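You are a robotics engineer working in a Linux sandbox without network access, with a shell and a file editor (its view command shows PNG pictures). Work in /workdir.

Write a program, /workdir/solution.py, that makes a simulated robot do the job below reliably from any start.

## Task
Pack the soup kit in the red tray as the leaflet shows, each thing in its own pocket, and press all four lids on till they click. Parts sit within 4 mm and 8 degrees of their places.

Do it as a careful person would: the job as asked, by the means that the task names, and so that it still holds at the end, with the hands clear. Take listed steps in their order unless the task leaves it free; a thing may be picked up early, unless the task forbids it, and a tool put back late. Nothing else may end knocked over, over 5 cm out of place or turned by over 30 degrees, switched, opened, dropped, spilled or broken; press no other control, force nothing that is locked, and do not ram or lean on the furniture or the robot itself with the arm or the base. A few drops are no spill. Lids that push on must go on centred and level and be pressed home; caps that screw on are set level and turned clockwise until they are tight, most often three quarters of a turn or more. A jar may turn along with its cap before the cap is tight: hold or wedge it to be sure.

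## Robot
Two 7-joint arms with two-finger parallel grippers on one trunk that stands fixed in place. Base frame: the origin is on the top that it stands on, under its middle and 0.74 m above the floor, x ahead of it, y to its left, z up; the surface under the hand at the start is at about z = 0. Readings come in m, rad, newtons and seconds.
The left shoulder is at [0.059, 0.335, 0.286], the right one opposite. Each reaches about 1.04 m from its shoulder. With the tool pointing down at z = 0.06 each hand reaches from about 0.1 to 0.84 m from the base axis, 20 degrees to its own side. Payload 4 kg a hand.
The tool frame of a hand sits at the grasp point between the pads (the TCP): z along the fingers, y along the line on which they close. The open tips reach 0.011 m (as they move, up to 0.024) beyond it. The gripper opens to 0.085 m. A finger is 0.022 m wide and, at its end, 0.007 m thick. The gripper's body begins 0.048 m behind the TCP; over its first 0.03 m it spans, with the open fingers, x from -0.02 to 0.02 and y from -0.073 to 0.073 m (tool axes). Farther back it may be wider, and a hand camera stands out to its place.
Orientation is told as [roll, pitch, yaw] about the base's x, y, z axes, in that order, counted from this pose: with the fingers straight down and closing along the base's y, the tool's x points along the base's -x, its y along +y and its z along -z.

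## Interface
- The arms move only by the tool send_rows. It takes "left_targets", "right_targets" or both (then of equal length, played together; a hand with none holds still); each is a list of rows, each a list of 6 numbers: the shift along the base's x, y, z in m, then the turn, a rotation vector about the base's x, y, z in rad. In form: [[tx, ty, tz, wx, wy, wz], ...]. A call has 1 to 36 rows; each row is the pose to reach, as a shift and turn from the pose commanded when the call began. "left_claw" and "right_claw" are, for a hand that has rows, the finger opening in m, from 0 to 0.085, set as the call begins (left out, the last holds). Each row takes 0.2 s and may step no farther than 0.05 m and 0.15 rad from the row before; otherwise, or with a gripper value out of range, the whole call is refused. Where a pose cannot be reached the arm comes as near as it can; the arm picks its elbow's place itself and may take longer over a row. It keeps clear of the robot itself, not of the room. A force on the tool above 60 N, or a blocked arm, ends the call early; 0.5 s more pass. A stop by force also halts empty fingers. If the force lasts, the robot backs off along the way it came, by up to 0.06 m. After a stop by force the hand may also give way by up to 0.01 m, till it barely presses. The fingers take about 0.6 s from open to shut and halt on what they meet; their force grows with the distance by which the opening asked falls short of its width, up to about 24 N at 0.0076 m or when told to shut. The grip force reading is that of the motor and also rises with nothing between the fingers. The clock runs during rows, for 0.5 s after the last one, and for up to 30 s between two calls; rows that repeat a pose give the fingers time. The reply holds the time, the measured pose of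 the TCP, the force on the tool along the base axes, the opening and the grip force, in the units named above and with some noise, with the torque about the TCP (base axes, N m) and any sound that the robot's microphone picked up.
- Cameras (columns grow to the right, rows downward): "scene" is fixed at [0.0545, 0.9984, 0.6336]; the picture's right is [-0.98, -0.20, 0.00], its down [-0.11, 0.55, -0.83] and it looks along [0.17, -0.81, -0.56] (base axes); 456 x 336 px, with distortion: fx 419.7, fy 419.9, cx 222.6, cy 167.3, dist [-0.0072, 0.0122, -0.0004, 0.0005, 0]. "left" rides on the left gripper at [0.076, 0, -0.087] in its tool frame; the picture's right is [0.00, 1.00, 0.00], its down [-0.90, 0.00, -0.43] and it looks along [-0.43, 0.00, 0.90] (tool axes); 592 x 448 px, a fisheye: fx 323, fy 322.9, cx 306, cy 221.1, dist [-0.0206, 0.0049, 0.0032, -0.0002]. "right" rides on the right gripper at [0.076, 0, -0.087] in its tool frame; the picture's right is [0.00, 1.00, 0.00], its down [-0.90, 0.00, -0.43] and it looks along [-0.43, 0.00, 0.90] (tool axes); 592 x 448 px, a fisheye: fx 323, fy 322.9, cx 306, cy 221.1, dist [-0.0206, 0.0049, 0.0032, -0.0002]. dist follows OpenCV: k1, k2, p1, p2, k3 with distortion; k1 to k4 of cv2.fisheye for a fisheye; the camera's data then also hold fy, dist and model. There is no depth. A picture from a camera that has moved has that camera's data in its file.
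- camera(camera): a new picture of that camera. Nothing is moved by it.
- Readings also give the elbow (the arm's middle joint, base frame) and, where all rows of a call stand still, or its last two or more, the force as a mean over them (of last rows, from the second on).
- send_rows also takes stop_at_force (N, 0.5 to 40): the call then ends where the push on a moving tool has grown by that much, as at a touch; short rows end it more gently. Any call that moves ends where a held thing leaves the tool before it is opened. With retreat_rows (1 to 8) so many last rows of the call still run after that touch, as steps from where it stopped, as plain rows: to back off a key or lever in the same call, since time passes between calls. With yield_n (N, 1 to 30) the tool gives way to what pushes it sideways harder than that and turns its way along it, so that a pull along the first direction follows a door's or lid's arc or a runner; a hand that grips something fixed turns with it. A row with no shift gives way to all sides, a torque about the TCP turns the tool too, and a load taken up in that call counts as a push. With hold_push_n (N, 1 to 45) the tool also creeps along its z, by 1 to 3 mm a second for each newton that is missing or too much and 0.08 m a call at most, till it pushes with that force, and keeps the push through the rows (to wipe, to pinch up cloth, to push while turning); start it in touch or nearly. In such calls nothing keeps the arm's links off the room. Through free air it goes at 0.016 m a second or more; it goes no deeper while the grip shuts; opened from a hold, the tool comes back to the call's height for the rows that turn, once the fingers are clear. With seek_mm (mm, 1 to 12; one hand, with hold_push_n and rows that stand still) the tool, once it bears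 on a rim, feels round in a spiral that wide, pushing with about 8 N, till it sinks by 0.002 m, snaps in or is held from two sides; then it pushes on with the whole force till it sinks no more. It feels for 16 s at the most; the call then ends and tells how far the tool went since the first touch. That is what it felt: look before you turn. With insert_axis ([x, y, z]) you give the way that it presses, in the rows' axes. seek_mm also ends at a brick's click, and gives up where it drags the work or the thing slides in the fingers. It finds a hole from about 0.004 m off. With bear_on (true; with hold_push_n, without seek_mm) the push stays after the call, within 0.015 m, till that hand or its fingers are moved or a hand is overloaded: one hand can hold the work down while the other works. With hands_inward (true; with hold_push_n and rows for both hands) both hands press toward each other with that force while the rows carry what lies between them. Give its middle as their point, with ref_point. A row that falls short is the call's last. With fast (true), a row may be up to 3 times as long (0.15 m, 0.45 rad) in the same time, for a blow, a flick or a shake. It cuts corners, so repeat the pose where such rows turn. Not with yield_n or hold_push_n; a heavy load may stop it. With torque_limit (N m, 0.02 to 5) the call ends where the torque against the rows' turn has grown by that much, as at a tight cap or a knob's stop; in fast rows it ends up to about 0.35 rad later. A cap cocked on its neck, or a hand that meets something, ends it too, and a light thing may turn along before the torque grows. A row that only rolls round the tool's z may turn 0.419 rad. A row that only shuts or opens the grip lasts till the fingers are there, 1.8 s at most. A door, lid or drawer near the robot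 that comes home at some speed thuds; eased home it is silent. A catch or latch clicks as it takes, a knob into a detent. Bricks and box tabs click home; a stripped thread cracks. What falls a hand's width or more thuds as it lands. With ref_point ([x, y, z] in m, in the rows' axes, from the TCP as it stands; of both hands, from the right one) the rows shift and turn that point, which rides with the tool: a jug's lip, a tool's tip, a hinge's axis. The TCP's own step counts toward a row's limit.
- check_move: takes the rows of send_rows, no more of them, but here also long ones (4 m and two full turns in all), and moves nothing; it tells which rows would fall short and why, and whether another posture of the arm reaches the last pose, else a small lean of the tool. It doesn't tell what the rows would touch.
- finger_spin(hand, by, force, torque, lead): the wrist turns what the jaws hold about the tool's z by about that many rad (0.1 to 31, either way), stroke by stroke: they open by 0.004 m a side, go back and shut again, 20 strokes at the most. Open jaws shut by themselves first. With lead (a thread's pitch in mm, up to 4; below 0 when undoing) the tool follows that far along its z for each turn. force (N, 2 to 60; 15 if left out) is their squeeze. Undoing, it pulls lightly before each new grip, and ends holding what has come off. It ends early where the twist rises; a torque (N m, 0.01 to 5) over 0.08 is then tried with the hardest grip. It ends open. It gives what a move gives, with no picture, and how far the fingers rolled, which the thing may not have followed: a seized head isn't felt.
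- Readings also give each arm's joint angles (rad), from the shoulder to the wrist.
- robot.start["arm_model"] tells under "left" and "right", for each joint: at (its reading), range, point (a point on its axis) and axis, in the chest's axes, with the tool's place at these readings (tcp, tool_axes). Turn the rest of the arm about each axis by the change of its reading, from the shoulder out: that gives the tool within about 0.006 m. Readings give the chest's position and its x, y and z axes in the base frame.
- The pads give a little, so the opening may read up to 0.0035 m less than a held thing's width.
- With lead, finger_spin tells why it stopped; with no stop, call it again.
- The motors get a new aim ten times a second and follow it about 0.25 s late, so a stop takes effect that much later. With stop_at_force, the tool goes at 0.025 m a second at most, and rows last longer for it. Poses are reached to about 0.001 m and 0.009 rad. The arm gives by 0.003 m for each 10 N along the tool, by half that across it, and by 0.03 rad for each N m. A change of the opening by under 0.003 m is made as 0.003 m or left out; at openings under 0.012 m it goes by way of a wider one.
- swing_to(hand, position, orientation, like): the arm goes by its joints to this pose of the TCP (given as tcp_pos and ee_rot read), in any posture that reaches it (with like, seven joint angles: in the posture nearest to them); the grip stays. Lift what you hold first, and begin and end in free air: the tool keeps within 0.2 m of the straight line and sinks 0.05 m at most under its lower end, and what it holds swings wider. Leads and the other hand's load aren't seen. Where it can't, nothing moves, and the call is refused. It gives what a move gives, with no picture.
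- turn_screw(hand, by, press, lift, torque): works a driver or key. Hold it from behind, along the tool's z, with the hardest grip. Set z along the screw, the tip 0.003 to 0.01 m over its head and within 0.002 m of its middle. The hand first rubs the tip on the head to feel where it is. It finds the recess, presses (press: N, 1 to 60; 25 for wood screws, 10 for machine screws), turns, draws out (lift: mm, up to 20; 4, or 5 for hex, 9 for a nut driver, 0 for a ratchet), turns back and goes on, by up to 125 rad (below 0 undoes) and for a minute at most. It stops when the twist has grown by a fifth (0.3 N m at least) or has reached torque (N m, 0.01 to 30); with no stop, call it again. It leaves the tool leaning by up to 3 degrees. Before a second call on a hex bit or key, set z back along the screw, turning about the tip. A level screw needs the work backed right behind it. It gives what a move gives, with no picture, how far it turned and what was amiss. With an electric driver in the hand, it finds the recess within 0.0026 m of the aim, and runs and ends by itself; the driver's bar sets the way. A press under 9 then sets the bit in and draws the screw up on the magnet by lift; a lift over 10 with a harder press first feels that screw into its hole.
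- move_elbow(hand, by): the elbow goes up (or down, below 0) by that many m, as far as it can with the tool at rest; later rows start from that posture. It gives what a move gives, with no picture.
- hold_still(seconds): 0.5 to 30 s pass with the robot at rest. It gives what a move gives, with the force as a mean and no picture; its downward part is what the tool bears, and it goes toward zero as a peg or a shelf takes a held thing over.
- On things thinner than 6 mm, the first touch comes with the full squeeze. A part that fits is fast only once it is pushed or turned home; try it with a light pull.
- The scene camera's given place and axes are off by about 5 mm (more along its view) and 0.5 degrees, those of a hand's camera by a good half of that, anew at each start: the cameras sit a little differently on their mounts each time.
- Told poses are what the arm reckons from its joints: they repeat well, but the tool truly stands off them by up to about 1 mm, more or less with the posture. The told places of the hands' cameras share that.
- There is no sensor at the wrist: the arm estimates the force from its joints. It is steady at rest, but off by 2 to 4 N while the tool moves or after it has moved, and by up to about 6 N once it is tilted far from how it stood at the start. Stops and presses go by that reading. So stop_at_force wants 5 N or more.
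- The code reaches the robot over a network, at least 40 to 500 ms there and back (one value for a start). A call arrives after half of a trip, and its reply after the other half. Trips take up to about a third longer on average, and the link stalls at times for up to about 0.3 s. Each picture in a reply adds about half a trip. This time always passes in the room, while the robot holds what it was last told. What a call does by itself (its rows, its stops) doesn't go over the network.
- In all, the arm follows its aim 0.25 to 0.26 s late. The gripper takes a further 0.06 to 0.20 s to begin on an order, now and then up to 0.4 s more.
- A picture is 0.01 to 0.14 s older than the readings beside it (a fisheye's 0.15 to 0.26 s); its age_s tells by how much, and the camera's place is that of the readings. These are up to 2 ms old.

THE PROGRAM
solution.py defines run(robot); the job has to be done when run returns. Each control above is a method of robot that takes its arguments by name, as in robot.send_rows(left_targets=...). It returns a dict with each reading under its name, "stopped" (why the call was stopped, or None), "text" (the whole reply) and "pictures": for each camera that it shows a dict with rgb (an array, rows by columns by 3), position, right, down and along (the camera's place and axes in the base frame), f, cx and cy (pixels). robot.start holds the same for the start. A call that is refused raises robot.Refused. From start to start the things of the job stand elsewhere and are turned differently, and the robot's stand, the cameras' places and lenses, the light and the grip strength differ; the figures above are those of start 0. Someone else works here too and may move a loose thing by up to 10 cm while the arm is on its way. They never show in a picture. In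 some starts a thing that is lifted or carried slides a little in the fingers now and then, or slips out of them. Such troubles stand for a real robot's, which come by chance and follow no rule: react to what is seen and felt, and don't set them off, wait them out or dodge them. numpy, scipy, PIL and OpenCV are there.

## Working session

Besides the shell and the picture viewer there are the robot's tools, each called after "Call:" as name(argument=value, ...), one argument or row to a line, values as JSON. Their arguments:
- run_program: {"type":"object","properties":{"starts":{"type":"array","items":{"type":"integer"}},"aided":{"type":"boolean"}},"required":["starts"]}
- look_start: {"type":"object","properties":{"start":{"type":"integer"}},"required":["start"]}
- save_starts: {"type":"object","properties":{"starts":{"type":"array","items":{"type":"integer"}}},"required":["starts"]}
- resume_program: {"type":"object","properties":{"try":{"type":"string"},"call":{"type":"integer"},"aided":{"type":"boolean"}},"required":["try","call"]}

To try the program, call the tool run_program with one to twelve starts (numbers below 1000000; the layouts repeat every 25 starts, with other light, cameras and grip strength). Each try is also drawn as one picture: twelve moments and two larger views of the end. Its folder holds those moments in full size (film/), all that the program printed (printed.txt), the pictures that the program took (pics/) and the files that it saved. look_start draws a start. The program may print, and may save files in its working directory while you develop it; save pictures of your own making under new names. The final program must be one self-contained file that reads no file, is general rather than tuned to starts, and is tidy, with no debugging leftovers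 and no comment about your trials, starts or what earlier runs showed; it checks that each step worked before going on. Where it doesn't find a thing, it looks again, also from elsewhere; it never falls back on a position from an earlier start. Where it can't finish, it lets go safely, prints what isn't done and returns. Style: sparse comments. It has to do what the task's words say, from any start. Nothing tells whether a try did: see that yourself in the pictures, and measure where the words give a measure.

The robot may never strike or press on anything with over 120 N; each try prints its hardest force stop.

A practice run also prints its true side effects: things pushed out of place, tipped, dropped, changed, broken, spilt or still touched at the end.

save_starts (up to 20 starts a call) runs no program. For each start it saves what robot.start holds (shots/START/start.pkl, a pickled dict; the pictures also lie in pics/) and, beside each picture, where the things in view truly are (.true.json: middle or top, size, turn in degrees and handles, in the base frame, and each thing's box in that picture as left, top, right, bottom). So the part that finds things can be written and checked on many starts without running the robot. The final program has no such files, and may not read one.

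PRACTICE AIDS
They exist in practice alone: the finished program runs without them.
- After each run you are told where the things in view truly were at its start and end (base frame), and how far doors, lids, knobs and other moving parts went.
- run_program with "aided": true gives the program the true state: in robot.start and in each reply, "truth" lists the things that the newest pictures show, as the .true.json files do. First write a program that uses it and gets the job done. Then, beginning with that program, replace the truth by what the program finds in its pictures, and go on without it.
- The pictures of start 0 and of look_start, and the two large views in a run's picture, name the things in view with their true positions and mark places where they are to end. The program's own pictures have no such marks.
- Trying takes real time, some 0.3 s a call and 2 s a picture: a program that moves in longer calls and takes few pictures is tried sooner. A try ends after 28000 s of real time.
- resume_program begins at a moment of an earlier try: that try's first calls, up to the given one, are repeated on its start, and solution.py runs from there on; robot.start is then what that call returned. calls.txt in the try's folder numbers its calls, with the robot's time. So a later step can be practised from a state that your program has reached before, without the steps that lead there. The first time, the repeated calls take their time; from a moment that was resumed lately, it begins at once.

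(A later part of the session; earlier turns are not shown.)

```bash
cd /workdir && ls -la . src tmp | head -100 && cat src/a_base.py
```

```text
.:
total 68
drwxr-xr-x  8 agent agent  4096 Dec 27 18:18 .
drwxr-xr-x 22 root  root   4096 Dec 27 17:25 ..
drwxr-xr-x  2 agent agent  4096 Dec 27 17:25 pics
drwxr-xr-x 29 agent agent  4096 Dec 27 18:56 runs
drwxr-xr-x 30 agent agent  4096 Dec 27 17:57 shots
-rw-r--r--  1 agent agent 32095 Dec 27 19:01 solution.py
drwxr-xr-x  2 agent agent  4096 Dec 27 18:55 src
drwxr-xr-x  3 agent agent  4096 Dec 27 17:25 start0
drwxr-xr-x  2 agent agent  4096 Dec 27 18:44 tmp

src:
total 44
drwxr-xr-x 2 agent agent  4096 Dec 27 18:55 .
drwxr-xr-x 8 agent agent  4096 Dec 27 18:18 ..
-rw-r--r-- 1 agent agent 11048 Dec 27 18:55 a_base.py
-rw-r--r-- 1 agent agent  2865 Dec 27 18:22 b_hand.py
-rw-r--r-- 1 agent agent  6273 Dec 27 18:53 c_things.py
-rw-r--r-- 1 agent agent 10167 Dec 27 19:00 d_world.py

tmp:
total 8036
drwxr-xr-x 2 agent agent    4096 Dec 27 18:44 .
drwxr-xr-x 8 agent agent    4096 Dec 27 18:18 ..
-rw-r--r-- 1 agent agent   30359 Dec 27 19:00 _S.py
-rw-r--r-- 1 agent agent     262 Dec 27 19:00 a.py
-rw-r--r-- 1 agent agent     665 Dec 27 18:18 b.py
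-rw-r--r-- 1 agent agent    1829 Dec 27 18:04 ba.py
-rw-r--r-- 1 agent agent    1892 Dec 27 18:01 cam.py
-rw-r--r-- 1 agent agent     782 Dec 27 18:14 data.py
-rw-r--r-- 1 agent agent    1369 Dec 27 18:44 det.py
-rw-r--r-- 1 agent agent    2792 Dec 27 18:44 dev.py
-rw-r--r-- 1 agent agent    2103 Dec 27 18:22 e1.py
-rw-r--r-- 1 agent agent    1734 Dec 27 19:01 e2.py
-rw-r--r-- 1 agent agent     906 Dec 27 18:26 e3.py
-rw-r--r-- 1 agent agent     850 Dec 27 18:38 e4.py
-rw-r--r-- 1 agent agent     994 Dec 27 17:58 lib0.py
-rw-r--r-- 1 agent agent    2441 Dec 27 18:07 lib1.py
-rw-r--r-- 1 agent agent 1581903 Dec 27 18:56 m0.png
-rw-r--r-- 1 agent agent 3088409 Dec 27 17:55 m2.png
-rw-r--r-- 1 agent agent 3430075 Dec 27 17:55 m3.png
-rw-r--r-- 1 agent agent     254 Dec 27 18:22 mk.py
-rw-r--r-- 1 agent agent     577 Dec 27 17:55 mont.py
-rw-r--r-- 1 agent agent     670 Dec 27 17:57 mont2.py
-rw-r--r-- 1 agent agent     692 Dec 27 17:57 tab.py
-rw-r--r-- 1 agent agent    3019 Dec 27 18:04 tr.py
-rw-r--r-- 1 agent agent     368 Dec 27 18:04 x3.npy
"""Packs the soup kit into the red tray in the leaflet's order and presses the four lids on."""
from dataclasses import dataclass, field, replace
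from functools import lru_cache

import cv2
import numpy as np
from scipy.ndimage import distance_transform_edt, map_coordinates, maximum_filter
from scipy.optimize import least_squares
from scipy.spatial.transform import Rotation

PI = np.pi
UP = np.array([0.0, 0.0, 1.0])
DOWN_TOOL = np.diag([-1.0, 1.0, -1.0])


def turn(vector):
    return Rotation.from_rotvec(vector).as_matrix()


def yawed(angle):
    return turn(np.multiply.outer(angle, UP))


def pitched(angle):
    return turn(np.multiply.outer(angle, [0.0, 1.0, 0.0]))


def tool_axes(yaw, pitch=0.0):
    return yawed(yaw) @ pitched(pitch) @ DOWN_TOOL


def dot(a, b):
    return np.einsum("...i,...i", a, b)


def length(v):
    return np.sqrt(dot(v, v))


def unit(v):
    return v / (length(v)[..., None] + 1e-12)


def wrap(angle, period=2 * PI):
    return (angle + period / 2) % period - period / 2


def heading(axes):
    return np.arctan2(axes[..., 1, 0], axes[..., 0, 0])


def ring(count):
    a = np.arange(count) * 2 * PI / count
    return np.c_[np.cos(a), np.sin(a), np.zeros(count)]


# ---------------------------------------------------------------- the gripper

CAMERA_AT = np.array([0.076, 0.0, -0.087])


def tip_reach(opening):
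    return min(0.024, np.sqrt(0.05715 ** 2 - (opening / 2 - 0.0049) ** 2) - 0.032)


def box_points(lo, hi, step):
    axes = [np.linspace(a, b, int(np.ceil((b - a) / step)) + 1) for a, b in zip(lo, hi)]
    p = np.stack(np.meshgrid(*axes), -1).reshape(-1, 3)
    return p[(np.isclose(p, lo) | np.isclose(p, hi)).any(1)]


@lru_cache(None)
def finger_parts(opening_mm):
    """Surface points of the fingers' parts, in the tool frame."""
    half, tip = opening_mm / 2000, tip_reach(opening_mm / 1000)

    def link(a, b):
        ends = np.linspace([0, *a], [0, *b], 7)
        return (ends[:, None] + box_points([-0.019, -0.006, -0.006], [0.019, 0.006, 0.006], 0.013)).reshape(-1, 3)

    parts = [box_points([-0.011, half, tip - 0.038], [0.011, half + 0.0075, tip], 0.0045),
             box_points([-0.0075, half + 0.0075, tip - 0.042], [0.0075, half + 0.014, tip - 0.006], 0.004),
             link((half + 0.007, tip - 0.046), (0.013, -0.078)),
             link((half + 0.026, tip - 0.052), (0.060 + half * 0.15, tip - 0.099))]
    return parts + [p * [1, -1, 1] for p in parts]


PALM = box_points([-0.02, -0.04, -0.095], [0.02, 0.04, -0.048], 0.014)
BODY = np.vstack([PALM,
                  box_points([-0.057, -0.026, -0.116], [-0.03, 0.026, -0.074], 0.014),
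                  box_points([0.06, -0.022, -0.115], [0.1, 0.022, -0.078], 0.014),
                  box_points([0.04, -0.046, -0.162], [0.09, 0.046, -0.138], 0.024),
                  *[ring(16) * 0.042 - UP * z for z in np.arange(0.095, 0.36, 0.035)]])


# ---------------------------------------------------------------- pictures


MAT_COLOUR = np.array([85.0, 120.0, 96.0])
OPPONENTS = np.array([[1 / 3, 1, 0.5], [1 / 3, -1, 0.5], [1 / 3, 0, -1]], np.float32)


def sample(image, uv):
    flat = uv.reshape(-1, 2).astype(np.float32)
    rows = np.resize(flat, (-(-len(flat) // 1024), 1024, 2))
    out = cv2.remap(image, rows, None, cv2.INTER_LINEAR).reshape(-1, *image.shape[2:])
    return out[:len(flat)].reshape(uv.shape[:-1] + image.shape[2:])


def tones(rgb):
    """Brightness, red against green and yellow against blue, on a log scale."""
    return np.log(rgb + 25) @ OPPONENTS


class View:
    """A hand camera's picture, white-balanced on the mat, with the fingers masked out."""

    def __init__(self, picture, hand):
        self.hand, self.tcp, self.tool = hand, hand.pos, hand.axes
        self.told_pos = np.array(picture["position"], float)
        self.told_axes = Rotation.from_matrix([picture[k] for k in ("right", "down", "along")]).as_matrix()
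        self.focal = np.array([picture["f"], picture["fy"]])
        self.centre = np.array([picture["cx"], picture["cy"]])
        self.dist = np.r_[np.array(picture["dist"])[3::-1], 1.0]
        self.mount(hand.mount)

        rgb = cv2.GaussianBlur(picture["rgb"].astype(np.float32), (0, 0), 0.8)
        r, g, b = np.moveaxis(rgb, 2, 0)
        mat = rgb[(g > 1.3 * r) & (g > 1.12 * b) & (b > 0.85 * r) & (g > 45)]
        if len(mat) > 15000:
            hand.gain = MAT_COLOUR / np.median(mat, 0)
        self.rgb = rgb * hand.gain.astype(np.float32)
        self.redness = self.rgb[..., 0] - 1.6 * self.rgb[..., 1]
        soft = cv2.GaussianBlur(self.rgb, (0, 0), 0.6) @ OPPONENTS * np.float32([1, 2.5, 2.5])
        light = cv2.GaussianBlur(soft[..., 0], (0, 0), 8)[..., None] + 25
        self.slope = [cv2.Sobel(soft, cv2.CV_32F, *d, scale=1 / 8) / light for d in ((1, 0), (0, 1))]

        hidden = np.zeros(rgb.shape[:2], np.uint8)
        for part in finger_parts(round(hand.opening * 1000)) + [PALM]:
            uv = self.project(self.tcp + part @ self.tool.T)
            cv2.fillConvexPoly(hidden, cv2.convexHull(uv.astype(np.int32)), 1)
        v, u = np.indices(hidden.shape)
        hidden[np.hypot(u - self.centre[0], v - self.centre[1]) > 325] = 1
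        hidden[[0, -1]] = hidden[:, [0, -1]] = 1
        self.free = 1 - cv2.dilate(hidden, np.ones((7, 7))).astype(np.float32)

    def mount(self, error):
        self.pos = self.told_pos + error[:3] @ self.told_axes
        self.axes = turn(error[3:6]) @ self.told_axes

    def project(self, points):
        q = (points - self.pos) @ self.axes.T
        r = np.sqrt(q[..., 0] ** 2 + q[..., 1] ** 2) + 1e-9
        angle = np.arctan2(r, q[..., 2])
        return q[..., :2] * (angle * np.polyval(self.dist, angle ** 2) / r)[..., None] * self.focal + self.centre

    def across(self, points, tangents):
        """Pixels of edge points, and the edges' normals in the picture."""
        uv = self.project(points)
        t = unit(self.project(points + 0.0005 * tangents) - uv)
        return uv, np.stack([-t[..., 1], t[..., 0]], -1)

    def colours(self, points):
        uv = self.project(points)
        return sample(self.rgb, uv), sample(self.free, uv) > 0.99


def steepness(view, points):
    ray = view.pos - points
    return (ray[..., 2] ** 2 / dot(ray, ray)) ** 5 / ray[..., 2] ** 2


class Grid:
    """A level raster over the work area."""

    def __init__(self, lo, hi, step):
        self.lo, self.step = np.array(lo, float), step
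        self.xy = np.stack(np.meshgrid(*[np.arange(a, b, step) for a, b in zip(lo, hi)], indexing="ij"), -1)

    def at(self, z):
        return np.dstack([self.xy, np.broadcast_to(z, self.xy.shape[:2])])

    def mosaic(self, views, z):
        """Mean colours at height z, steep near views counting most, and where any view reaches."""
        points = self.at(z)
        total, weight = np.zeros(points.shape), np.zeros(points.shape[:2])
        for view in views:
            rgb, free = view.colours(points)
            w = free * steepness(view, points)
            total += rgb * w[..., None]
            weight += w
        return (total / (weight[..., None] + 1e-9)).astype(np.float32), weight > 0.1

    def patches(self, mask):
        count, labels = cv2.connectedComponents(mask.astype(np.uint8))
        return [self.xy[labels == k] for k in range(1, count)]


AREA = Grid((0.02, -0.45), (0.72, 0.85), 0.002)


def rectangle(xy):
    """Middle, heading of the short side, and (short, long) size of the smallest rectangle round points."""
    middle, size, degrees = cv2.minAreaRect((xy * 1000).astype(np.float32))
    yaw = np.radians(degrees) + (PI / 2 if size[0] > size[1] else 0)
    return np.array(middle) / 1000, wrap(yaw, PI), np.sort(size) / 1000


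def opened(mask, size):
    return cv2.morphologyEx(mask.astype(np.uint8), cv2.MORPH_OPEN, cv2.getStructuringElement(cv2.MORPH_ELLIPSE, (size, size)))


def closed(mask, size):
    return cv2.morphologyEx(mask.astype(np.uint8), cv2.MORPH_CLOSE, cv2.getStructuringElement(cv2.MORPH_ELLIPSE, (size, size)))


# ---------------------------------------------------------------- the tray

MAT_TOP = 0.010
FLOOR, POCKET_TOP, RIM = MAT_TOP + 0.003, MAT_TOP + 0.011, MAT_TOP + 0.041
TRAY_HALF = np.array([0.085, 0.110])
WALL = 0.002


def placed(local, pose):
    return local @ yawed(pose[2]).T + [pose[0], pose[1], 0.0]


def tray_outline(view, pose, span):
    """Finds the rim's outer edge near where pose puts it: (tray points, pixels, normals, share found)."""
    eye = (view.pos - [pose[0], pose[1], 0]) @ yawed(pose[2])
    local, tangents = [], []
    for out in ring(4).round():
        along = np.cross(UP, out)
        reach, extent = abs(out[:2]) @ TRAY_HALF, abs(along[:2]) @ TRAY_HALF - 0.008
        if eye @ out < reach - 0.02:  # a wall seen edge-on is too thin to measure
            local.append(out * reach + UP * RIM + np.linspace(-extent, extent, 50)[:, None] * along)
            tangents.append(np.tile(along, (50, 1)))
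    local, tangents = np.vstack(local), np.vstack(tangents) @ yawed(pose[2]).T
    uv, normal = view.across(placed(local, pose), tangents)
    steps = np.arange(-span, span + 0.1, 0.25)
    line = uv[:, None] + steps[:, None] * normal[:, None]
    profile = sample(view.redness, line)
    fall = profile[:, :-4] - profile[:, 4:]
    peak = fall.argmax(1)
    w = np.clip(fall - fall.max(1, keepdims=True) / 2, 0, None) * (abs(np.arange(fall.shape[1]) - peak[:, None]) < 12)
    offset = w @ steps[2:-2] / (w.sum(1) + 1e-9)
    free = sample(view.free, line).min(1) > 0.99
    found = free & (profile[:, 0] > 10) & (profile[:, -1] < -30)
    return local[found], (uv + offset[:, None] * normal)[found], normal[found], found.sum() / max(free.sum(), 40)


def fit_tray(views, pose, calibrate=False):
    """Refines the tray's pose, and with calibrate the mount of the views' camera. None if it isn't there."""
    x = np.r_[pose, views[0].hand.mount]
    free = len(x) if calibrate else 3

    def misses(head):
        full = np.r_[head, x[free:]]
        out = [(full - start)[:3] * 60, full[3:9] * 100, full[9:] * 10]
        for view, (local, uv, normal, _) in zip(views, outlines):
            view.mount(full[3:])
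            out.append(((view.project(placed(local, full[:3])) - uv) * normal).sum(1) + full[9])
        return np.concatenate(out)

    start = x.copy()
    for span in (22, 12, 6, 5):
        outlines = [tray_outline(view, x[:3], span) for view in views]
        x[:free] = least_squares(misses, x[:free], loss="soft_l1", f_scale=0.3, x_scale=0.001).x
        miss = misses(x[:free])[10:]
    if max(o[3] for o in outlines) < 0.5 or np.median(abs(miss)) > 0.6:
        return None
    views[0].hand.mount = x[3:]
    return x[:3]


def find_tray(views):
    rgb, seen = AREA.mosaic(views, RIM - 0.015)
    for xy in AREA.patches(opened(closed(seen & (rgb[..., 0] > 1.9 * rgb[..., 1]), 5), 9)):
        middle, yaw, size = rectangle(xy)
        if (abs(size - 2 * TRAY_HALF) < 0.035).all() and len(xy) * AREA.step ** 2 > 0.82 * size.prod():
            return np.r_[middle, yaw]
    return None
```

```bash
cd /workdir && cat src/b_hand.py src/c_things.py
```

```text
# ---------------------------------------------------------------- the arms

SHOULDER = np.array([0.06, 0.33, 0.2858])
UPPER_ARM, FOREARM, WRIST = 0.4208, 0.3143, 0.3095
JOINT_LOW = np.array([-3.05, -2.19, -3.05, 0.04, -3.05, -2.04, -3.05])
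JOINT_HIGH = np.array([3.05, 2.19, 3.05, 2.53, 3.05, 2.04, 3.05])


class Trouble(Exception):
    """A step did not go as planned."""


class Hand:
    def __init__(self, robot, name):
        self.robot, self.name, self.side = robot, name, 1 if name == "left" else -1
        self.mount, self.gain = np.zeros(7), np.ones(3)
        self.read(robot.start)

    def read(self, reply):
        self.pos, rpy, self.force, self.joints, self.opening = (
            np.array(reply[f"{self.name}_{key}"]) for key in ("tcp_pos", "ee_rot", "force", "joint angles", "opening"))
        self.axes = Rotation.from_euler("xyz", rpy).as_matrix() @ DOWN_TOOL
        return reply

    def posture(self, pos, axes):
        """Joint angles with the elbow up."""
        wrist = pos - WRIST * axes[:, 2] - SHOULDER * [1, self.side, 1]
        azimuth = np.arctan2(wrist[1], wrist[0])
        bend = np.arccos(np.clip((wrist @ wrist - UPPER_ARM ** 2 - FOREARM ** 2) / (2 * UPPER_ARM * FOREARM), -1, 1))
        lean = (np.arctan2(np.hypot(*wrist[:2]), wrist[2])
                - np.arctan2(FOREARM * np.sin(bend), UPPER_ARM + FOREARM * np.cos(bend)))
        a, b, c = Rotation.from_matrix((yawed(azimuth) @ pitched(lean + bend)).T @ axes @ yawed(PI)).as_euler("ZYZ")
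        if abs(a) > PI / 2:
            a, b, c = wrap(a + PI), -b, wrap(c + PI)
        return np.array([-self.side * azimuth, lean, 0, bend, self.side * a, b, self.side * c])

    def rows(self, rows, claw=None, **options):
        options[f"{self.name}_targets"] = np.asarray(rows, float).tolist()
        if claw is not None:
            options[f"{self.name}_claw"] = float(np.clip(claw, 0, 0.085))
        return self.read(self.robot.send_rows(**options))

    def move(self, pos, axes=None, step=0.03, **options):
        axes = self.axes if axes is None else axes
        way = np.r_[pos - self.pos, Rotation.from_matrix(axes @ self.axes.T).as_rotvec()]
        count = int(min(35, 1 + max(np.linalg.norm(way[:3]) / step, np.linalg.norm(way[3:]) / 0.12)))
        return self.rows(np.r_[1:count + 1, count][:, None] / count * way, **options)

    def grip(self, opening):
        return self.rows(np.zeros((5, 6)), claw=opening)

    def swing(self, pos, axes):
        self.read(self.robot.swing_to(hand=self.name, position=list(map(float, pos)), like=self.posture(pos, axes).tolist(),
                                      orientation=Rotation.from_matrix(axes @ DOWN_TOOL).as_euler("xyz").tolist()))

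    def look(self):
        self.read(self.robot.hold_still(seconds=0.5))
        return View(self.robot.camera(camera=self.name)["pictures"][self.name], self)
# ---------------------------------------------------------------- the things


@dataclass(eq=False)
class Kind:
    """Half sizes are in mm; colours are tones of the top's middle, the top's rim and the rest."""
    name: str
    form: str
    half: tuple
    middle: tuple = None
    rim: tuple = None
    rest: tuple = None
    taper: float = 1.0
    soft: bool = False

    def __post_init__(self):
        self.half = np.array(self.half) / 1000
        corners = np.array([[1, 1, 0], [-1, 1, 0], [-1, -1, 0], [1, -1, 0]]) if self.form == "box" else ring(28)
        top = (corners + UP) * self.half
        foot = top * [self.taper, self.taper, -1]
        onward = np.roll(top, -1, 0) - top
        side = unit(np.cross(top - foot, -onward))
        up = np.tile(UP, (len(top), 1))
        level = 7 if self.form == "box" else 1
        lines = [(top, onward, up, side, level), (foot, onward * self.taper, -up, side, level),
                 (foot, top - foot, side, np.roll(side, 1, 0), int(self.half[2] / 0.003))]
        edges = [(start + run * (k + 0.5) / count, unit(run), a, b)
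                 for start, run, a, b, count in lines for k in range(count)]
        self.points, self.tangents, self.face_a, self.face_b = map(np.vstack, zip(*edges))
        self.corners = np.vstack([top, foot])
        patches = [(top * [0.45, 0.45, 0.9], up, self.middle), (top * [0.95, 0.95, 1], up, self.rim),
                   ((top + foot + onward) / 2, side, self.rest), (foot * [0.5, 0.5, 1], -up, self.rest)]
        self.patches = [patch for patch in patches if patch[2]]


CREAM, FRIED = (5.25, 0.04, 0.1), (5.07, 0.26, 0.66)
BLACK_BALL = Kind("black ball", "ball", (13, 13, 13), (4.5, 0.01, 0.04))
WHITE_BALL = Kind("white ball", "ball", (13, 13, 13), CREAM)
LIME = Kind("lime", "ball", (13, 13, 13), (4.62, -0.32, 0.52))
EGG = Kind("egg", "ball", (11.7, 11.7, 11.7), (4.59, 0.28, 0.37))
TOFU = Kind("tofu", "box", (15, 15, 12), FRIED, rest=FRIED, soft=True)
DUMPLING = Kind("dumpling", "round", (15, 15, 14), (5.15, 0.12, 0.2), (5.0, 0.08, 0.5), (5.0, 0.1, 0.58), taper=0.92, soft=True)
WHITE_POT = Kind("white pot", "round", (20.5, 20.5, 13), (4.64, 0.79, 0.58), (5.15, 0.03, 0.03), taper=0.85)
YELLOW_POT = Kind("yellow pot", "round", (20.5, 20.5, 13), (4.62, 0.34, 0.57), (4.88, 0.13, 0.6), taper=0.85)
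BLUE_POT = Kind("blue pot", "round", (20.5, 20.5, 13), CREAM, (4.87, -0.22, -0.3), taper=0.85)
POT_LID = Kind("pot lid", "round", (23, 23, 4.5))
HANDLE = Kind("tray lid", "box", (10, 35, 10.3), (5.3, 0, 0))
LEAFLET = Kind("leaflet", "box", (150, 210, 1))


@dataclass(eq=False)
class Thing:
    kind: Kind
    pos: np.ndarray
    axes: np.ndarray
    score: float = 0.0

    @property
    def tilt(self):
        return np.arccos(np.clip(self.axes[2, 2], -1, 1))


def outline(kind, pos, axes, eye):
    """Edge points, tangents and weights of a thing at many poses, as seen from the eye."""
    if kind.form == "ball":
        ray = unit(pos - eye)[:, None]
        a = unit(np.cross(ray, [0.6, 0.8, 0.0]))
        b = np.cross(ray, a)
        c, s = ring(40).T[:2, :, None]
        return pos[:, None] + 1.004 * kind.half[0] * (a * c + b * s), b * c - a * s, np.ones((len(pos), 40))
    to_eye = (eye - pos)[:, None] @ axes - kind.points
    a, b = (dot(to_eye, face) > 0 for face in (kind.face_a, kind.face_b))
    crease = dot(kind.face_a, kind.face_b) < 0.8
    weight = (a != b) + 0.6 * ((a == b) & crease & (a | (kind is POT_LID)))
    turned = axes.transpose(0, 2, 1)
    return pos[:, None] + kind.points @ turned, kind.tangents @ turned, weight


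def edge_match(kind, pos, axes, views):
    """How well the pictures' edges follow the outline, from 0 to 1, for many poses."""
    total, count = 0, 1e-6
    for view in views:
        points, tangents, weight = outline(kind, pos, axes, view.pos)
        used = weight > 0
        uv, normal = view.across(points[used], tangents[used])
        du, dv = (sample(slope, uv) for slope in view.slope)
        across = length(du * normal[:, :1] + dv * normal[:, 1:])
        along = length(dv * normal[:, :1] - du * normal[:, 1:])
        strength = np.zeros(weight.shape)
        strength[used] = (across - along) / (across + (0.015 if kind in (POT_LID, WHITE_BALL) else 0.03))
        weight[used] *= sample(view.free, uv)
        total, count = total + (strength * weight).sum(1), count + weight.sum(1)
    return total / np.maximum(count, 15 * len(views))


def fit(thing, views, spread, frame=np.eye(3), rest=None, rounds=9):
    """Searches round the thing's pose; spread is in mm and degrees along the frame's axes."""
    random = np.random.default_rng(0)
    sigma = np.array(spread) * np.repeat([0.001, PI / 180], 3)
    mean, cov = np.zeros(6), np.diag(sigma ** 2)

    def poses(x):
        pos, axes = thing.pos + x[:, :3] @ frame.T, turn(x[:, 3:] @ frame.T) @ thing.axes
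        if rest:
            pos[:, 2] = rest(thing.kind, pos, axes) + x[:, 2]
        return pos, axes

    for _ in range(rounds):
        x = random.multivariate_normal(mean, cov, 24 * np.count_nonzero(sigma) + 8)
        x[0] = mean
        score = edge_match(thing.kind, *poses(x), views) - 0.002 * ((x / (sigma + 1e-6)) ** 2).sum(1)
        best = x[np.argsort(-score)[:len(x) // 8]]
        mean, cov = best.mean(0), 0.25 * cov + 0.9 * np.cov(best.T)
    pos, axes = poses(mean[None])
    return Thing(thing.kind, pos[0], axes[0], edge_match(thing.kind, pos, axes, views)[0])


def colour_miss(thing, views, over=np.max):
    """How far the colours seen are from the kind's own, from 0 to 1."""
    kind, misses = thing.kind, []
    for points, normals, colour in kind.patches:
        seen = []
        for view in views:
            if kind.form == "ball":
                at, facing = thing.pos + ring(8) * kind.half * 0.55, True
            else:
                at = thing.pos + points @ thing.axes.T
                facing = normals @ thing.axes.T @ unit(view.pos - thing.pos) > 0.35
            rgb, free = view.colours(at)
            seen += list(tones(rgb[free & facing]))
        if len(seen) > 3:
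            square = (((np.array(seen) - colour) / [0.45, 0.13, 0.16]) ** 2).sum(1)
            misses.append(np.median(square / (square + 6)))
    return over(misses) if misses else 0.3 * bool(kind.patches)
```

```bash
cd /workdir && cat src/d_world.py; cat tmp/e2.py
```

```text
# ---------------------------------------------------------------- the table

POCKETS = [(WHITE_POT, 48, 74), (YELLOW_POT, 48, 16), (BLUE_POT, 48, -42),
           (POT_LID, 48, 74), (POT_LID, 48, 16), (POT_LID, 48, -42),
           (WHITE_BALL, -60, 84), (WHITE_BALL, -60, 42), (WHITE_BALL, -60, 0),
           (BLACK_BALL, -18, 84), (BLACK_BALL, -18, 42), (BLACK_BALL, -18, 0),
           (TOFU, -58, -84), (TOFU, -58, -42), (DUMPLING, -12, -84), (DUMPLING, -12, -42),
           (EGG, 65, -86), (LIME, 31, -86)]
COVER_HALF = np.array([0.087, 0.112, 0.0055])
POSTS = [(0.06, 0.33), (0.06, -0.33), (0.0, 0.0)]


def block(points, centre, axes, half, rounded=False):
    """Signed distance to a box, or to a cylinder round the box's z."""
    q = abs((points - centre) @ axes) - half
    if rounded:
        q = np.stack([np.hypot(q[..., 0] + half[0], q[..., 1] + half[1]) - half[0], q[..., 2]], -1)
    return length(np.maximum(q, 0)) + np.minimum(q.max(-1), 0)


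def distance_to(thing, points):
    if thing.kind.form == "ball":
        return length(points - thing.pos) - thing.kind.half[0]
    return block(points, thing.pos, thing.axes, thing.kind.half, thing.kind.form == "round")


def depth_in(xy, middle, yaw, half):
    """How far points lie inside a rectangle."""
    return (half - abs((xy[..., :2] - middle) @ yawed(yaw)[:2, :2])).min(-1)


class World:
    """What is known of the table: mat, tray, leaflet, cloth, the loose things and the packed ones."""

    def __init__(self, views, tray):
        self.tray, self.loose, self.packed = tray, [], {}
        rgb, seen = AREA.mosaic(views, MAT_TOP)
        _, red, yellow = np.moveaxis(tones(rgb), -1, 0)
        green = opened(closed(seen & (red < -0.15) & (abs(yellow) < 0.2), 3), 7)
        middle, yaw, size = rectangle(max(AREA.patches(green), key=len))
        self.mat = middle, yaw, size / 2
        self.leaflet = self.find_leaflet(views)

        rgb, seen = AREA.mosaic(views, 0.03)
        points = AREA.at(0.0)
        heap = seen & (tones(rgb)[..., 1] > 0.3) & (self.in_tray(points) < -0.03) & (self.to_leaflet(points) > 0.03)
        heap = opened(closed(heap, 5), 25) | closed(heap, 5) & cv2.dilate(opened(heap, 25), np.ones((21, 21)))
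        self.cloth = (distance_transform_edt(1 - heap) - distance_transform_edt(heap)).astype(np.float32) * AREA.step

    def find_leaflet(self, views):
        middle, yaw, half = self.mat
        lean = pitched(-PI / 3)
        x, y, turned = (a.ravel() for a in np.meshgrid(np.arange(0, 0.035, 0.003), np.arange(-0.1, 0.1, 0.002),
                                                       yaw + np.array([-0.04, -0.02, 0, 0.02, 0.04])))
        axes = yawed(turned) @ lean
        pos = placed(np.c_[half[0] + x, y, 0 * x], [*middle, yaw]) + axes[:, :, 0] * LEAFLET.half[0] + UP * 0.003
        best = edge_match(LEAFLET, pos, axes, views[::2]).argmax()
        return Thing(LEAFLET, pos[best], axes[best])

    def to_leaflet(self, points):
        depth = 0.08
        sheet = self.leaflet
        return block(points, sheet.pos - depth * sheet.axes[:, 2], sheet.axes, LEAFLET.half + [0, 0.002, depth])

    def to_fixtures(self, points):
        cloth = map_coordinates(self.cloth, np.moveaxis(points[..., :2] - AREA.lo, -1, 0) / AREA.step, order=1, mode="nearest")
        z = points[..., 2]
        posts = [length(points[..., :2] - xy) - 0.05 for xy in POSTS]
        return np.min([self.to_leaflet(points), np.maximum(cloth + 0.25 * (z - 0.03), z - 0.13), *posts], 0)

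    def in_tray(self, points):
        return depth_in(points, self.tray[:2], self.tray[2], TRAY_HALF)

    def ground(self, points):
        z = np.where(self.in_tray(points) > 0, FLOOR, MAT_TOP * (depth_in(points, *self.mat) > 0))
        for handle in self.of(HANDLE):
            on_top = depth_in(points, handle.pos[:2], heading(handle.axes), COVER_HALF[:2]) > 0
            z = np.where(on_top, handle.pos[2] - HANDLE.half[2], z)
        return z

    def rest(self, kind, pos, axes):
        """Heights at which things at these places and turns lie on the ground."""
        if kind.form == "ball":
            return self.ground(pos) + kind.half[2]
        if kind is HANDLE:
            return MAT_TOP + 2 * COVER_HALF[2] + kind.half[2]
        points = kind.points @ np.swapaxes(axes, -1, -2)
        return (self.ground(pos[..., None, :] + points) - points[..., 2]).max(-1)

    def of(self, kind):
        return [thing for thing in self.loose if thing.kind is kind]

    def seat(self, index):
        """Where the thing of a pocket belongs."""
        kind, x, y = POCKETS[index]
        z = FLOOR + (0.024 if kind is POT_LID else kind.half[2])
        return Thing(kind, placed(np.array([x / 1000, y / 1000, z]), self.tray), yawed(self.tray[2]))

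    def best_views(self, views, pos, count=4):
        """The nearest and steepest views with a clear sight of a place."""
        def worth(view):
            sight = np.linspace(pos, view.pos, 24)[3:]
            in_view = view.colours(pos + ring(8) * 0.024)[1].mean() - 0.7
            return in_view * unit(view.pos - pos)[2] ** 2 / length(view.pos - pos) * (self.to_fixtures(sight).min() > 0.01)

        return [view for view in sorted(views, key=worth, reverse=True)[:count] if worth(view) > 0]

    def spots(self, views, grid, height, shapes):
        """Places where the views show one of the level outlines at this height, the clearest first."""
        points = grid.at(cv2.blur(self.ground(grid.at(0.0)), (7, 7)) + height)
        total, weight = 0j, 0.1
        for view in views:
            rgb, free = view.colours(points)
            dx, dy = np.gradient(tones(rgb), axis=(0, 1))
            doubled = dot(dx + 1j * dy, dx + 1j * dy)
            w = cv2.erode(free.astype(np.float32), None) * steepness(view, points)
            total, weight = total + w * doubled / (abs(doubled) + 0.02 ** 2), weight + w
        scores = []
        for kind, yaw in shapes:
            patch = Grid((-0.04, -0.04), (0.041, 0.041), grid.step).at(0.0)
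            distance = block(patch, 0, yawed(yaw), kind.half + UP, kind.form != "box")
            dx, dy = np.gradient(distance)
            kernel = np.exp(-(distance / 0.002) ** 2 + 2j * np.arctan2(dy, dx))
            scores.append(sum(cv2.filter2D(part(total / weight), -1, part(kernel) / abs(kernel).sum())
                              for part in (np.real, np.imag)))
        score = np.max(scores, 0)
        peaks = (score == maximum_filter(score, 15)) & (score > 0.36) & (self.to_fixtures(points) > 0.005)
        order = np.argsort(-score[peaks])
        return points[peaks][order], np.argmax(scores, 0)[peaks][order]

    def find_handle(self, views, grid):
        shapes = [(HANDLE, yaw) for yaw in np.arange(-8, 8) * PI / 16]
        guesses = [self.judge(Thing(HANDLE, spot, yawed(shapes[k][1])), self.best_views(views, spot), (3, 3, 0, 0, 0, 4))
                   for spot, k in zip(*self.spots(views, grid, 0.03, shapes))
                   if self.in_tray(spot) < -0.04 and self.best_views(views, spot)]
        self.hg = guesses
        return [handle for handle in sorted(guesses, key=by_score)[-1:] if handle.score > 0.3]

    def judge(self, thing, views, spread):
        thing = fit(thing, views, spread, rest=self.rest)
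        thing.score -= 0.6 * colour_miss(thing, views)
        return thing

    def identify(self, kind, spot, views):
        """The best pose of this kind of thing near a spot: flat, leaning on an edge, or on its side."""
        def posed(axes):
            return Thing(kind, np.r_[spot[:2], self.rest(kind, spot, axes)], axes)

        sideways = [yawed(a) @ pitched(PI / 2) for a in np.arange(8) * PI / 4] if kind.soft else []
        rough = [colour_miss(posed(axes), views, np.min) for axes in [np.eye(3), pitched(PI)][:1 + kind.soft]]
        if min(rough) > 0.5:
            return Thing(kind, spot, np.eye(3), -1)
        spin = 15 * (kind.form == "box")
        starts = [yawed(a) for a in np.arange(3) * PI / 6] if spin else [np.eye(3)]
        best = max((self.judge(posed(axes), views, (3, 3, 0, 0, 0, spin)) for axes in starts), key=by_score)
        if kind.form == "ball":
            return best
        rim = ring(16) * (kind.half[0] + 0.004)
        heights = self.ground(spot + rim)
        others = []
        if np.ptp(heights) > 0.005:
            lean = turn(0.38 * unit(np.cross((heights - heights.mean()) @ rim, UP)))
            others += [self.judge(posed(lean @ axes), views, (3, 3, 1.5, 7, 7, spin)) for axes in starts]
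        if best.score < 0.42:
            others += [self.judge(posed(axes), views, (3, 3, 0, 0, 0, 15)) for axes in sideways]
        return max([best] + [replace(thing, score=thing.score - 0.02) for thing in others], key=by_score)

    def detect(self, views, grid, kinds):
        """The things that the views show in the grid, at most as many as are listed in kinds."""
        spots = []
        for spot in np.vstack([self.spots(views, grid, height, [(kind, 0) for kind in pair])[0]
                               for height, pair in ((0.024, (DUMPLING, BLUE_POT)), (0.011, (LIME, POT_LID)))]):
            if self.in_tray(spot) < 0 and all(length(spot[:2] - other[:2]) > 0.006 for other, _ in spots):
                spots.append((spot, self.best_views(views, spot)))
        found, kinds = [], list(kinds)
        self.guesses = []

        def free(pos):
            return all(distance_to(thing, pos) > 0.007 for thing in found)

        # A filling can pass for a white ball and any round thing for a lid, so these come last.
        for group in ([k for k in dict.fromkeys(kinds) if k not in (WHITE_BALL, POT_LID)], [WHITE_BALL], [POT_LID]):
            guesses = [self.identify(kind, spot, near) for spot, near in spots if near and free(spot)
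                       for kind in group if kind in kinds]
            self.guesses += guesses
            for thing in sorted(guesses, key=by_score, reverse=True):
                if thing.kind in kinds and thing.score > 0.25 and free(thing.pos):
                    kinds.remove(thing.kind)
                    found.append(thing)
        return found


def by_score(thing):
    return thing.score
def run(robot):
    R,L=Hand(robot,'right'),Hand(robot,'left')
    R.mount=np.array([.00118,.00087,-.00213,-.00079,.00038,.0017,-.07])
    M=tool_axes(-PI/2)
    def top(xy,z=0.2):
        R.move(np.r_[xy,z]-M@CAMERA_AT,M);return R.look()
    def reach(p,M,tol=0.0004):
        for i in range(6):
            R.move(p,M,step=0.01)
            if length((R.pos-p)[:2])<tol and abs(heading(R.axes@M.T))<0.003: break
    R.move(R.pos+UP*0.1);R.grip(0.04)
    tray=np.array([.381,.172,0]);V=[top(tray[:2]+[0,.03],.22),top(tray[:2]+[0,.08],.24)]
    tray=fit_tray(V,tray);print(tray)
    h=Thing(HANDLE,np.array([.422,-.088,.0314]),np.eye(3))
    h=fit(h,[top(h.pos[:2])],(4,4,0,0,0,2));print(h.pos,heading(h.axes),h.score)
    G=yawed(heading(h.axes))@M
    R.move(np.r_[h.pos[:2],.1],G);reach(np.r_[h.pos[:2],.05],G);R.grip(0);z0=R.pos[2];off=(R.pos-h.pos)[1];print(R.pos,R.opening)
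    R.move(R.pos+UP*0.065,step=.015);R.look();print(R.force)
    G=yawed(tray[2])@M
    R.move(np.r_[tray[:2],z0+0.065],G);v=R.look();print(fit_tray([v],tray))
    for d in [(0,0),(1,0),(-1,0),(0,1),(0,-1),(2,0),(-2,0),(0,2),(0,-2),(3,0),(-3,0),(0,3),(0,-3),(0,0)]:
        p=np.r_[tray[:2]+np.array(d)/1000+[0,off],z0+0.044]
        R.move(R.pos*[1,1,0]+UP*(z0+0.045),G);reach(p,G);a=(R.pos-p)[:2]*1000+d
        R.rows(np.array([1,2,3,4,5,6,6.5,6.5])[:,None]*[0,0,-.001,0,0,0])
        print(d,a.round(1),(Rotation.from_matrix(R.axes@G.T).as_rotvec()*1000).round(),round((R.pos[2]-z0)*1000,1),R.force,R.opening)
    R.look()
    for f in (6,10,14,18,22,26,30,36):
        r=R.rows(np.zeros((6,6)),hold_push_n=f);print(f,round((R.pos[2]-z0)*1000,1),R.force,r.get('heard'))
        if r.get('heard'): break
    R.grip(0.04);R.move(R.pos+UP*0.1);R.look()
```

Call:
resume_program(
  try="runs/010_start0",
  call=86,
)

```text
start 0: the program ran to its end; ended at 257 s after 113 calls; force stops 0; side effects: none; picture: runs/017_start0/film.png
truly, at the start (base frame, m): black soup ball middle [0.153, 0.45, 0.013], turned -70.0 degrees; black soup ball middle [0.159, 0.373, 0.013], turned 104.0 degrees; black soup ball middle [0.143, 0.319, 0.013], turned 178.0 degrees; white fish ball middle [0.311, 0.335, 0.023], turned -89.0 degrees; white fish ball middle [0.312, 0.408, 0.023], turned -78.0 degrees; white fish ball middle [0.31, 0.479, 0.023], turned -83.0 degrees; fried tofu piece middle [0.391, 0.331, 0.022], turned -115.0 degrees; fried tofu piece middle [0.524, 0.426, 0.018], turned 16.0 degrees; dumpling middle [0.452, 0.321, 0.024], turned 116.0 degrees; dumpling middle [0.397, 0.42, 0.024], turned 89.0 degrees; small lime middle [0.322, 0.546, 0.013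], turned -177.0 degrees; braised quail egg middle [0.47, 0.497, 0.022], turned 121.0 degrees; white seasoning pot middle [0.157, 0.226, 0.013], turned 31.0 degrees; yellow seasoning pot middle [0.152, -0.018, 0.013], turned -40.0 degrees; blue seasoning pot middle [0.253, 0.19, 0.023], turned -120.0 degrees; pot lid middle [0.282, -0.042, 0.015], turned -69.0 degrees
truly, at the end (base frame, m): black soup ball middle [0.153, 0.45, 0.013], turned -70.0 degrees; black soup ball middle [0.159, 0.373, 0.013], turned 104.0 degrees; black soup ball middle [0.143, 0.319, 0.013], turned 178.0 degrees; white fish ball middle [0.311, 0.335, 0.023], turned -89.0 degrees; white fish ball middle [0.312, 0.408, 0.023], turned -78.0 degrees; white fish ball middle [0.31, 0.48, 0.023], turned -83.0 degrees; fried tofu piece middle [0.391, 0.331, 0.022], turned -115.0 degrees; fried tofu piece middle [0.525, 0.426, 0.018], turned 14.0 degrees; dumpling middle [0.452, 0.321, 0.024], turned 116.0 degrees; dumpling middle [0.397, 0.42, 0.024], turned 89.0 degrees; small lime middle [0.322, 0.546, 0.013], turned -177.0 degrees; braised quail egg middle [0.47, 0.497, 0.022], turned 121.0 degrees; white seasoning pot middle [0.157, 0.226, 0.013], turned 31.0 degrees; yellow seasoning pot middle [0.152, -0.018, 0.013], turned -40.0 degrees; blue seasoning pot middle [0.427, 0.133, 0.026], turned -121.0 degrees; pot lid middle [0.427, 0.133, 0.039], turned -64.0 degrees
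[0.38102155 0.17253605 0.00089932]
[ 0.41907907 -0.08214656  0.0314    ] 0.008738101846819505 0.6874244606475696
[ 0.4193 -0.0823  0.0507] 0.022
[-0.2  1.8 -0.8]
None
(0, 0) [-0.  -0.1] [0. 0. 1.] 37.6 [-0.5  1.8  0.9] 0.022
(1, 0) [1.1 0.1] [0. 0. 1.] 37.2 [-1.2  1.6  2.2] 0.022
(-1, 0) [-1.  -0.2] [0. 0. 1.] 37.5 [ 0.7 -0.1  0.2] 0.022
(0, 1) [-0.3  0.9] [0. 0. 1.] 37.5 [-0.2  1.2  0. ] 0.022
(0, -1) [ 0.4 -1. ] [0. 0. 1.] 37.1 [-0.8  0.5  1.2] 0.022
(2, 0) [2.2 0. ] [-2.  9.  1.] 40.5 [-0.3 -0.3  6.5] 0.022
(-2, 0) [-1.9 -0.2] [-2.  2.  1.] 37.8 [-0.3  1.1  0.4] 0.022
(0, 2) [0.3 2.2] [-5. -2.  3.] 40.4 [-0.7  0.1  5.2] 0.022
(0, -2) [-0. -2.] [3. 0. 1.] 37.5 [0.3 0.3 0.4] 0.022
(3, 0) [2.8 0. ] [4. 5. 3.] 40.7 [-1.7 -1.2  6.5] 0.022
(-3, 0) [-2.8  0.1] [3. 4. 1.] 37.4 [-0.5  1.  -0.5] 0.022
(0, 3) [0.2 2.9] [5. 4. 1.] 41.5 [-2.5 -1.   7.7] 0.022
(0, -3) [-0.2 -2.4] [-0. 11.  3.] 39.8 [-0.9  1.4  4.4] 0.022
(0, 0) [-0.9  0.1] [ 0.  5. -6.] 40.2 [-1.8 -0.2  6.7] 0.022
6 40.1 [-1.6  0.2  5.3] None
10 37.4 [-0.6 -1.   8.6] None
14 37.2 [-0.5 -1.8 12.6] None
18 36.2 [-1.6 -2.1 17.5] None
22 36.2 [-2.4 -3.4 20.5] None
26 36.1 [-1.9 -3.2 24.2] None
30 34.1 [-2.2 -3.9 27.9] None
36 31.5 [-2.9 -3.6 34.8] None
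```

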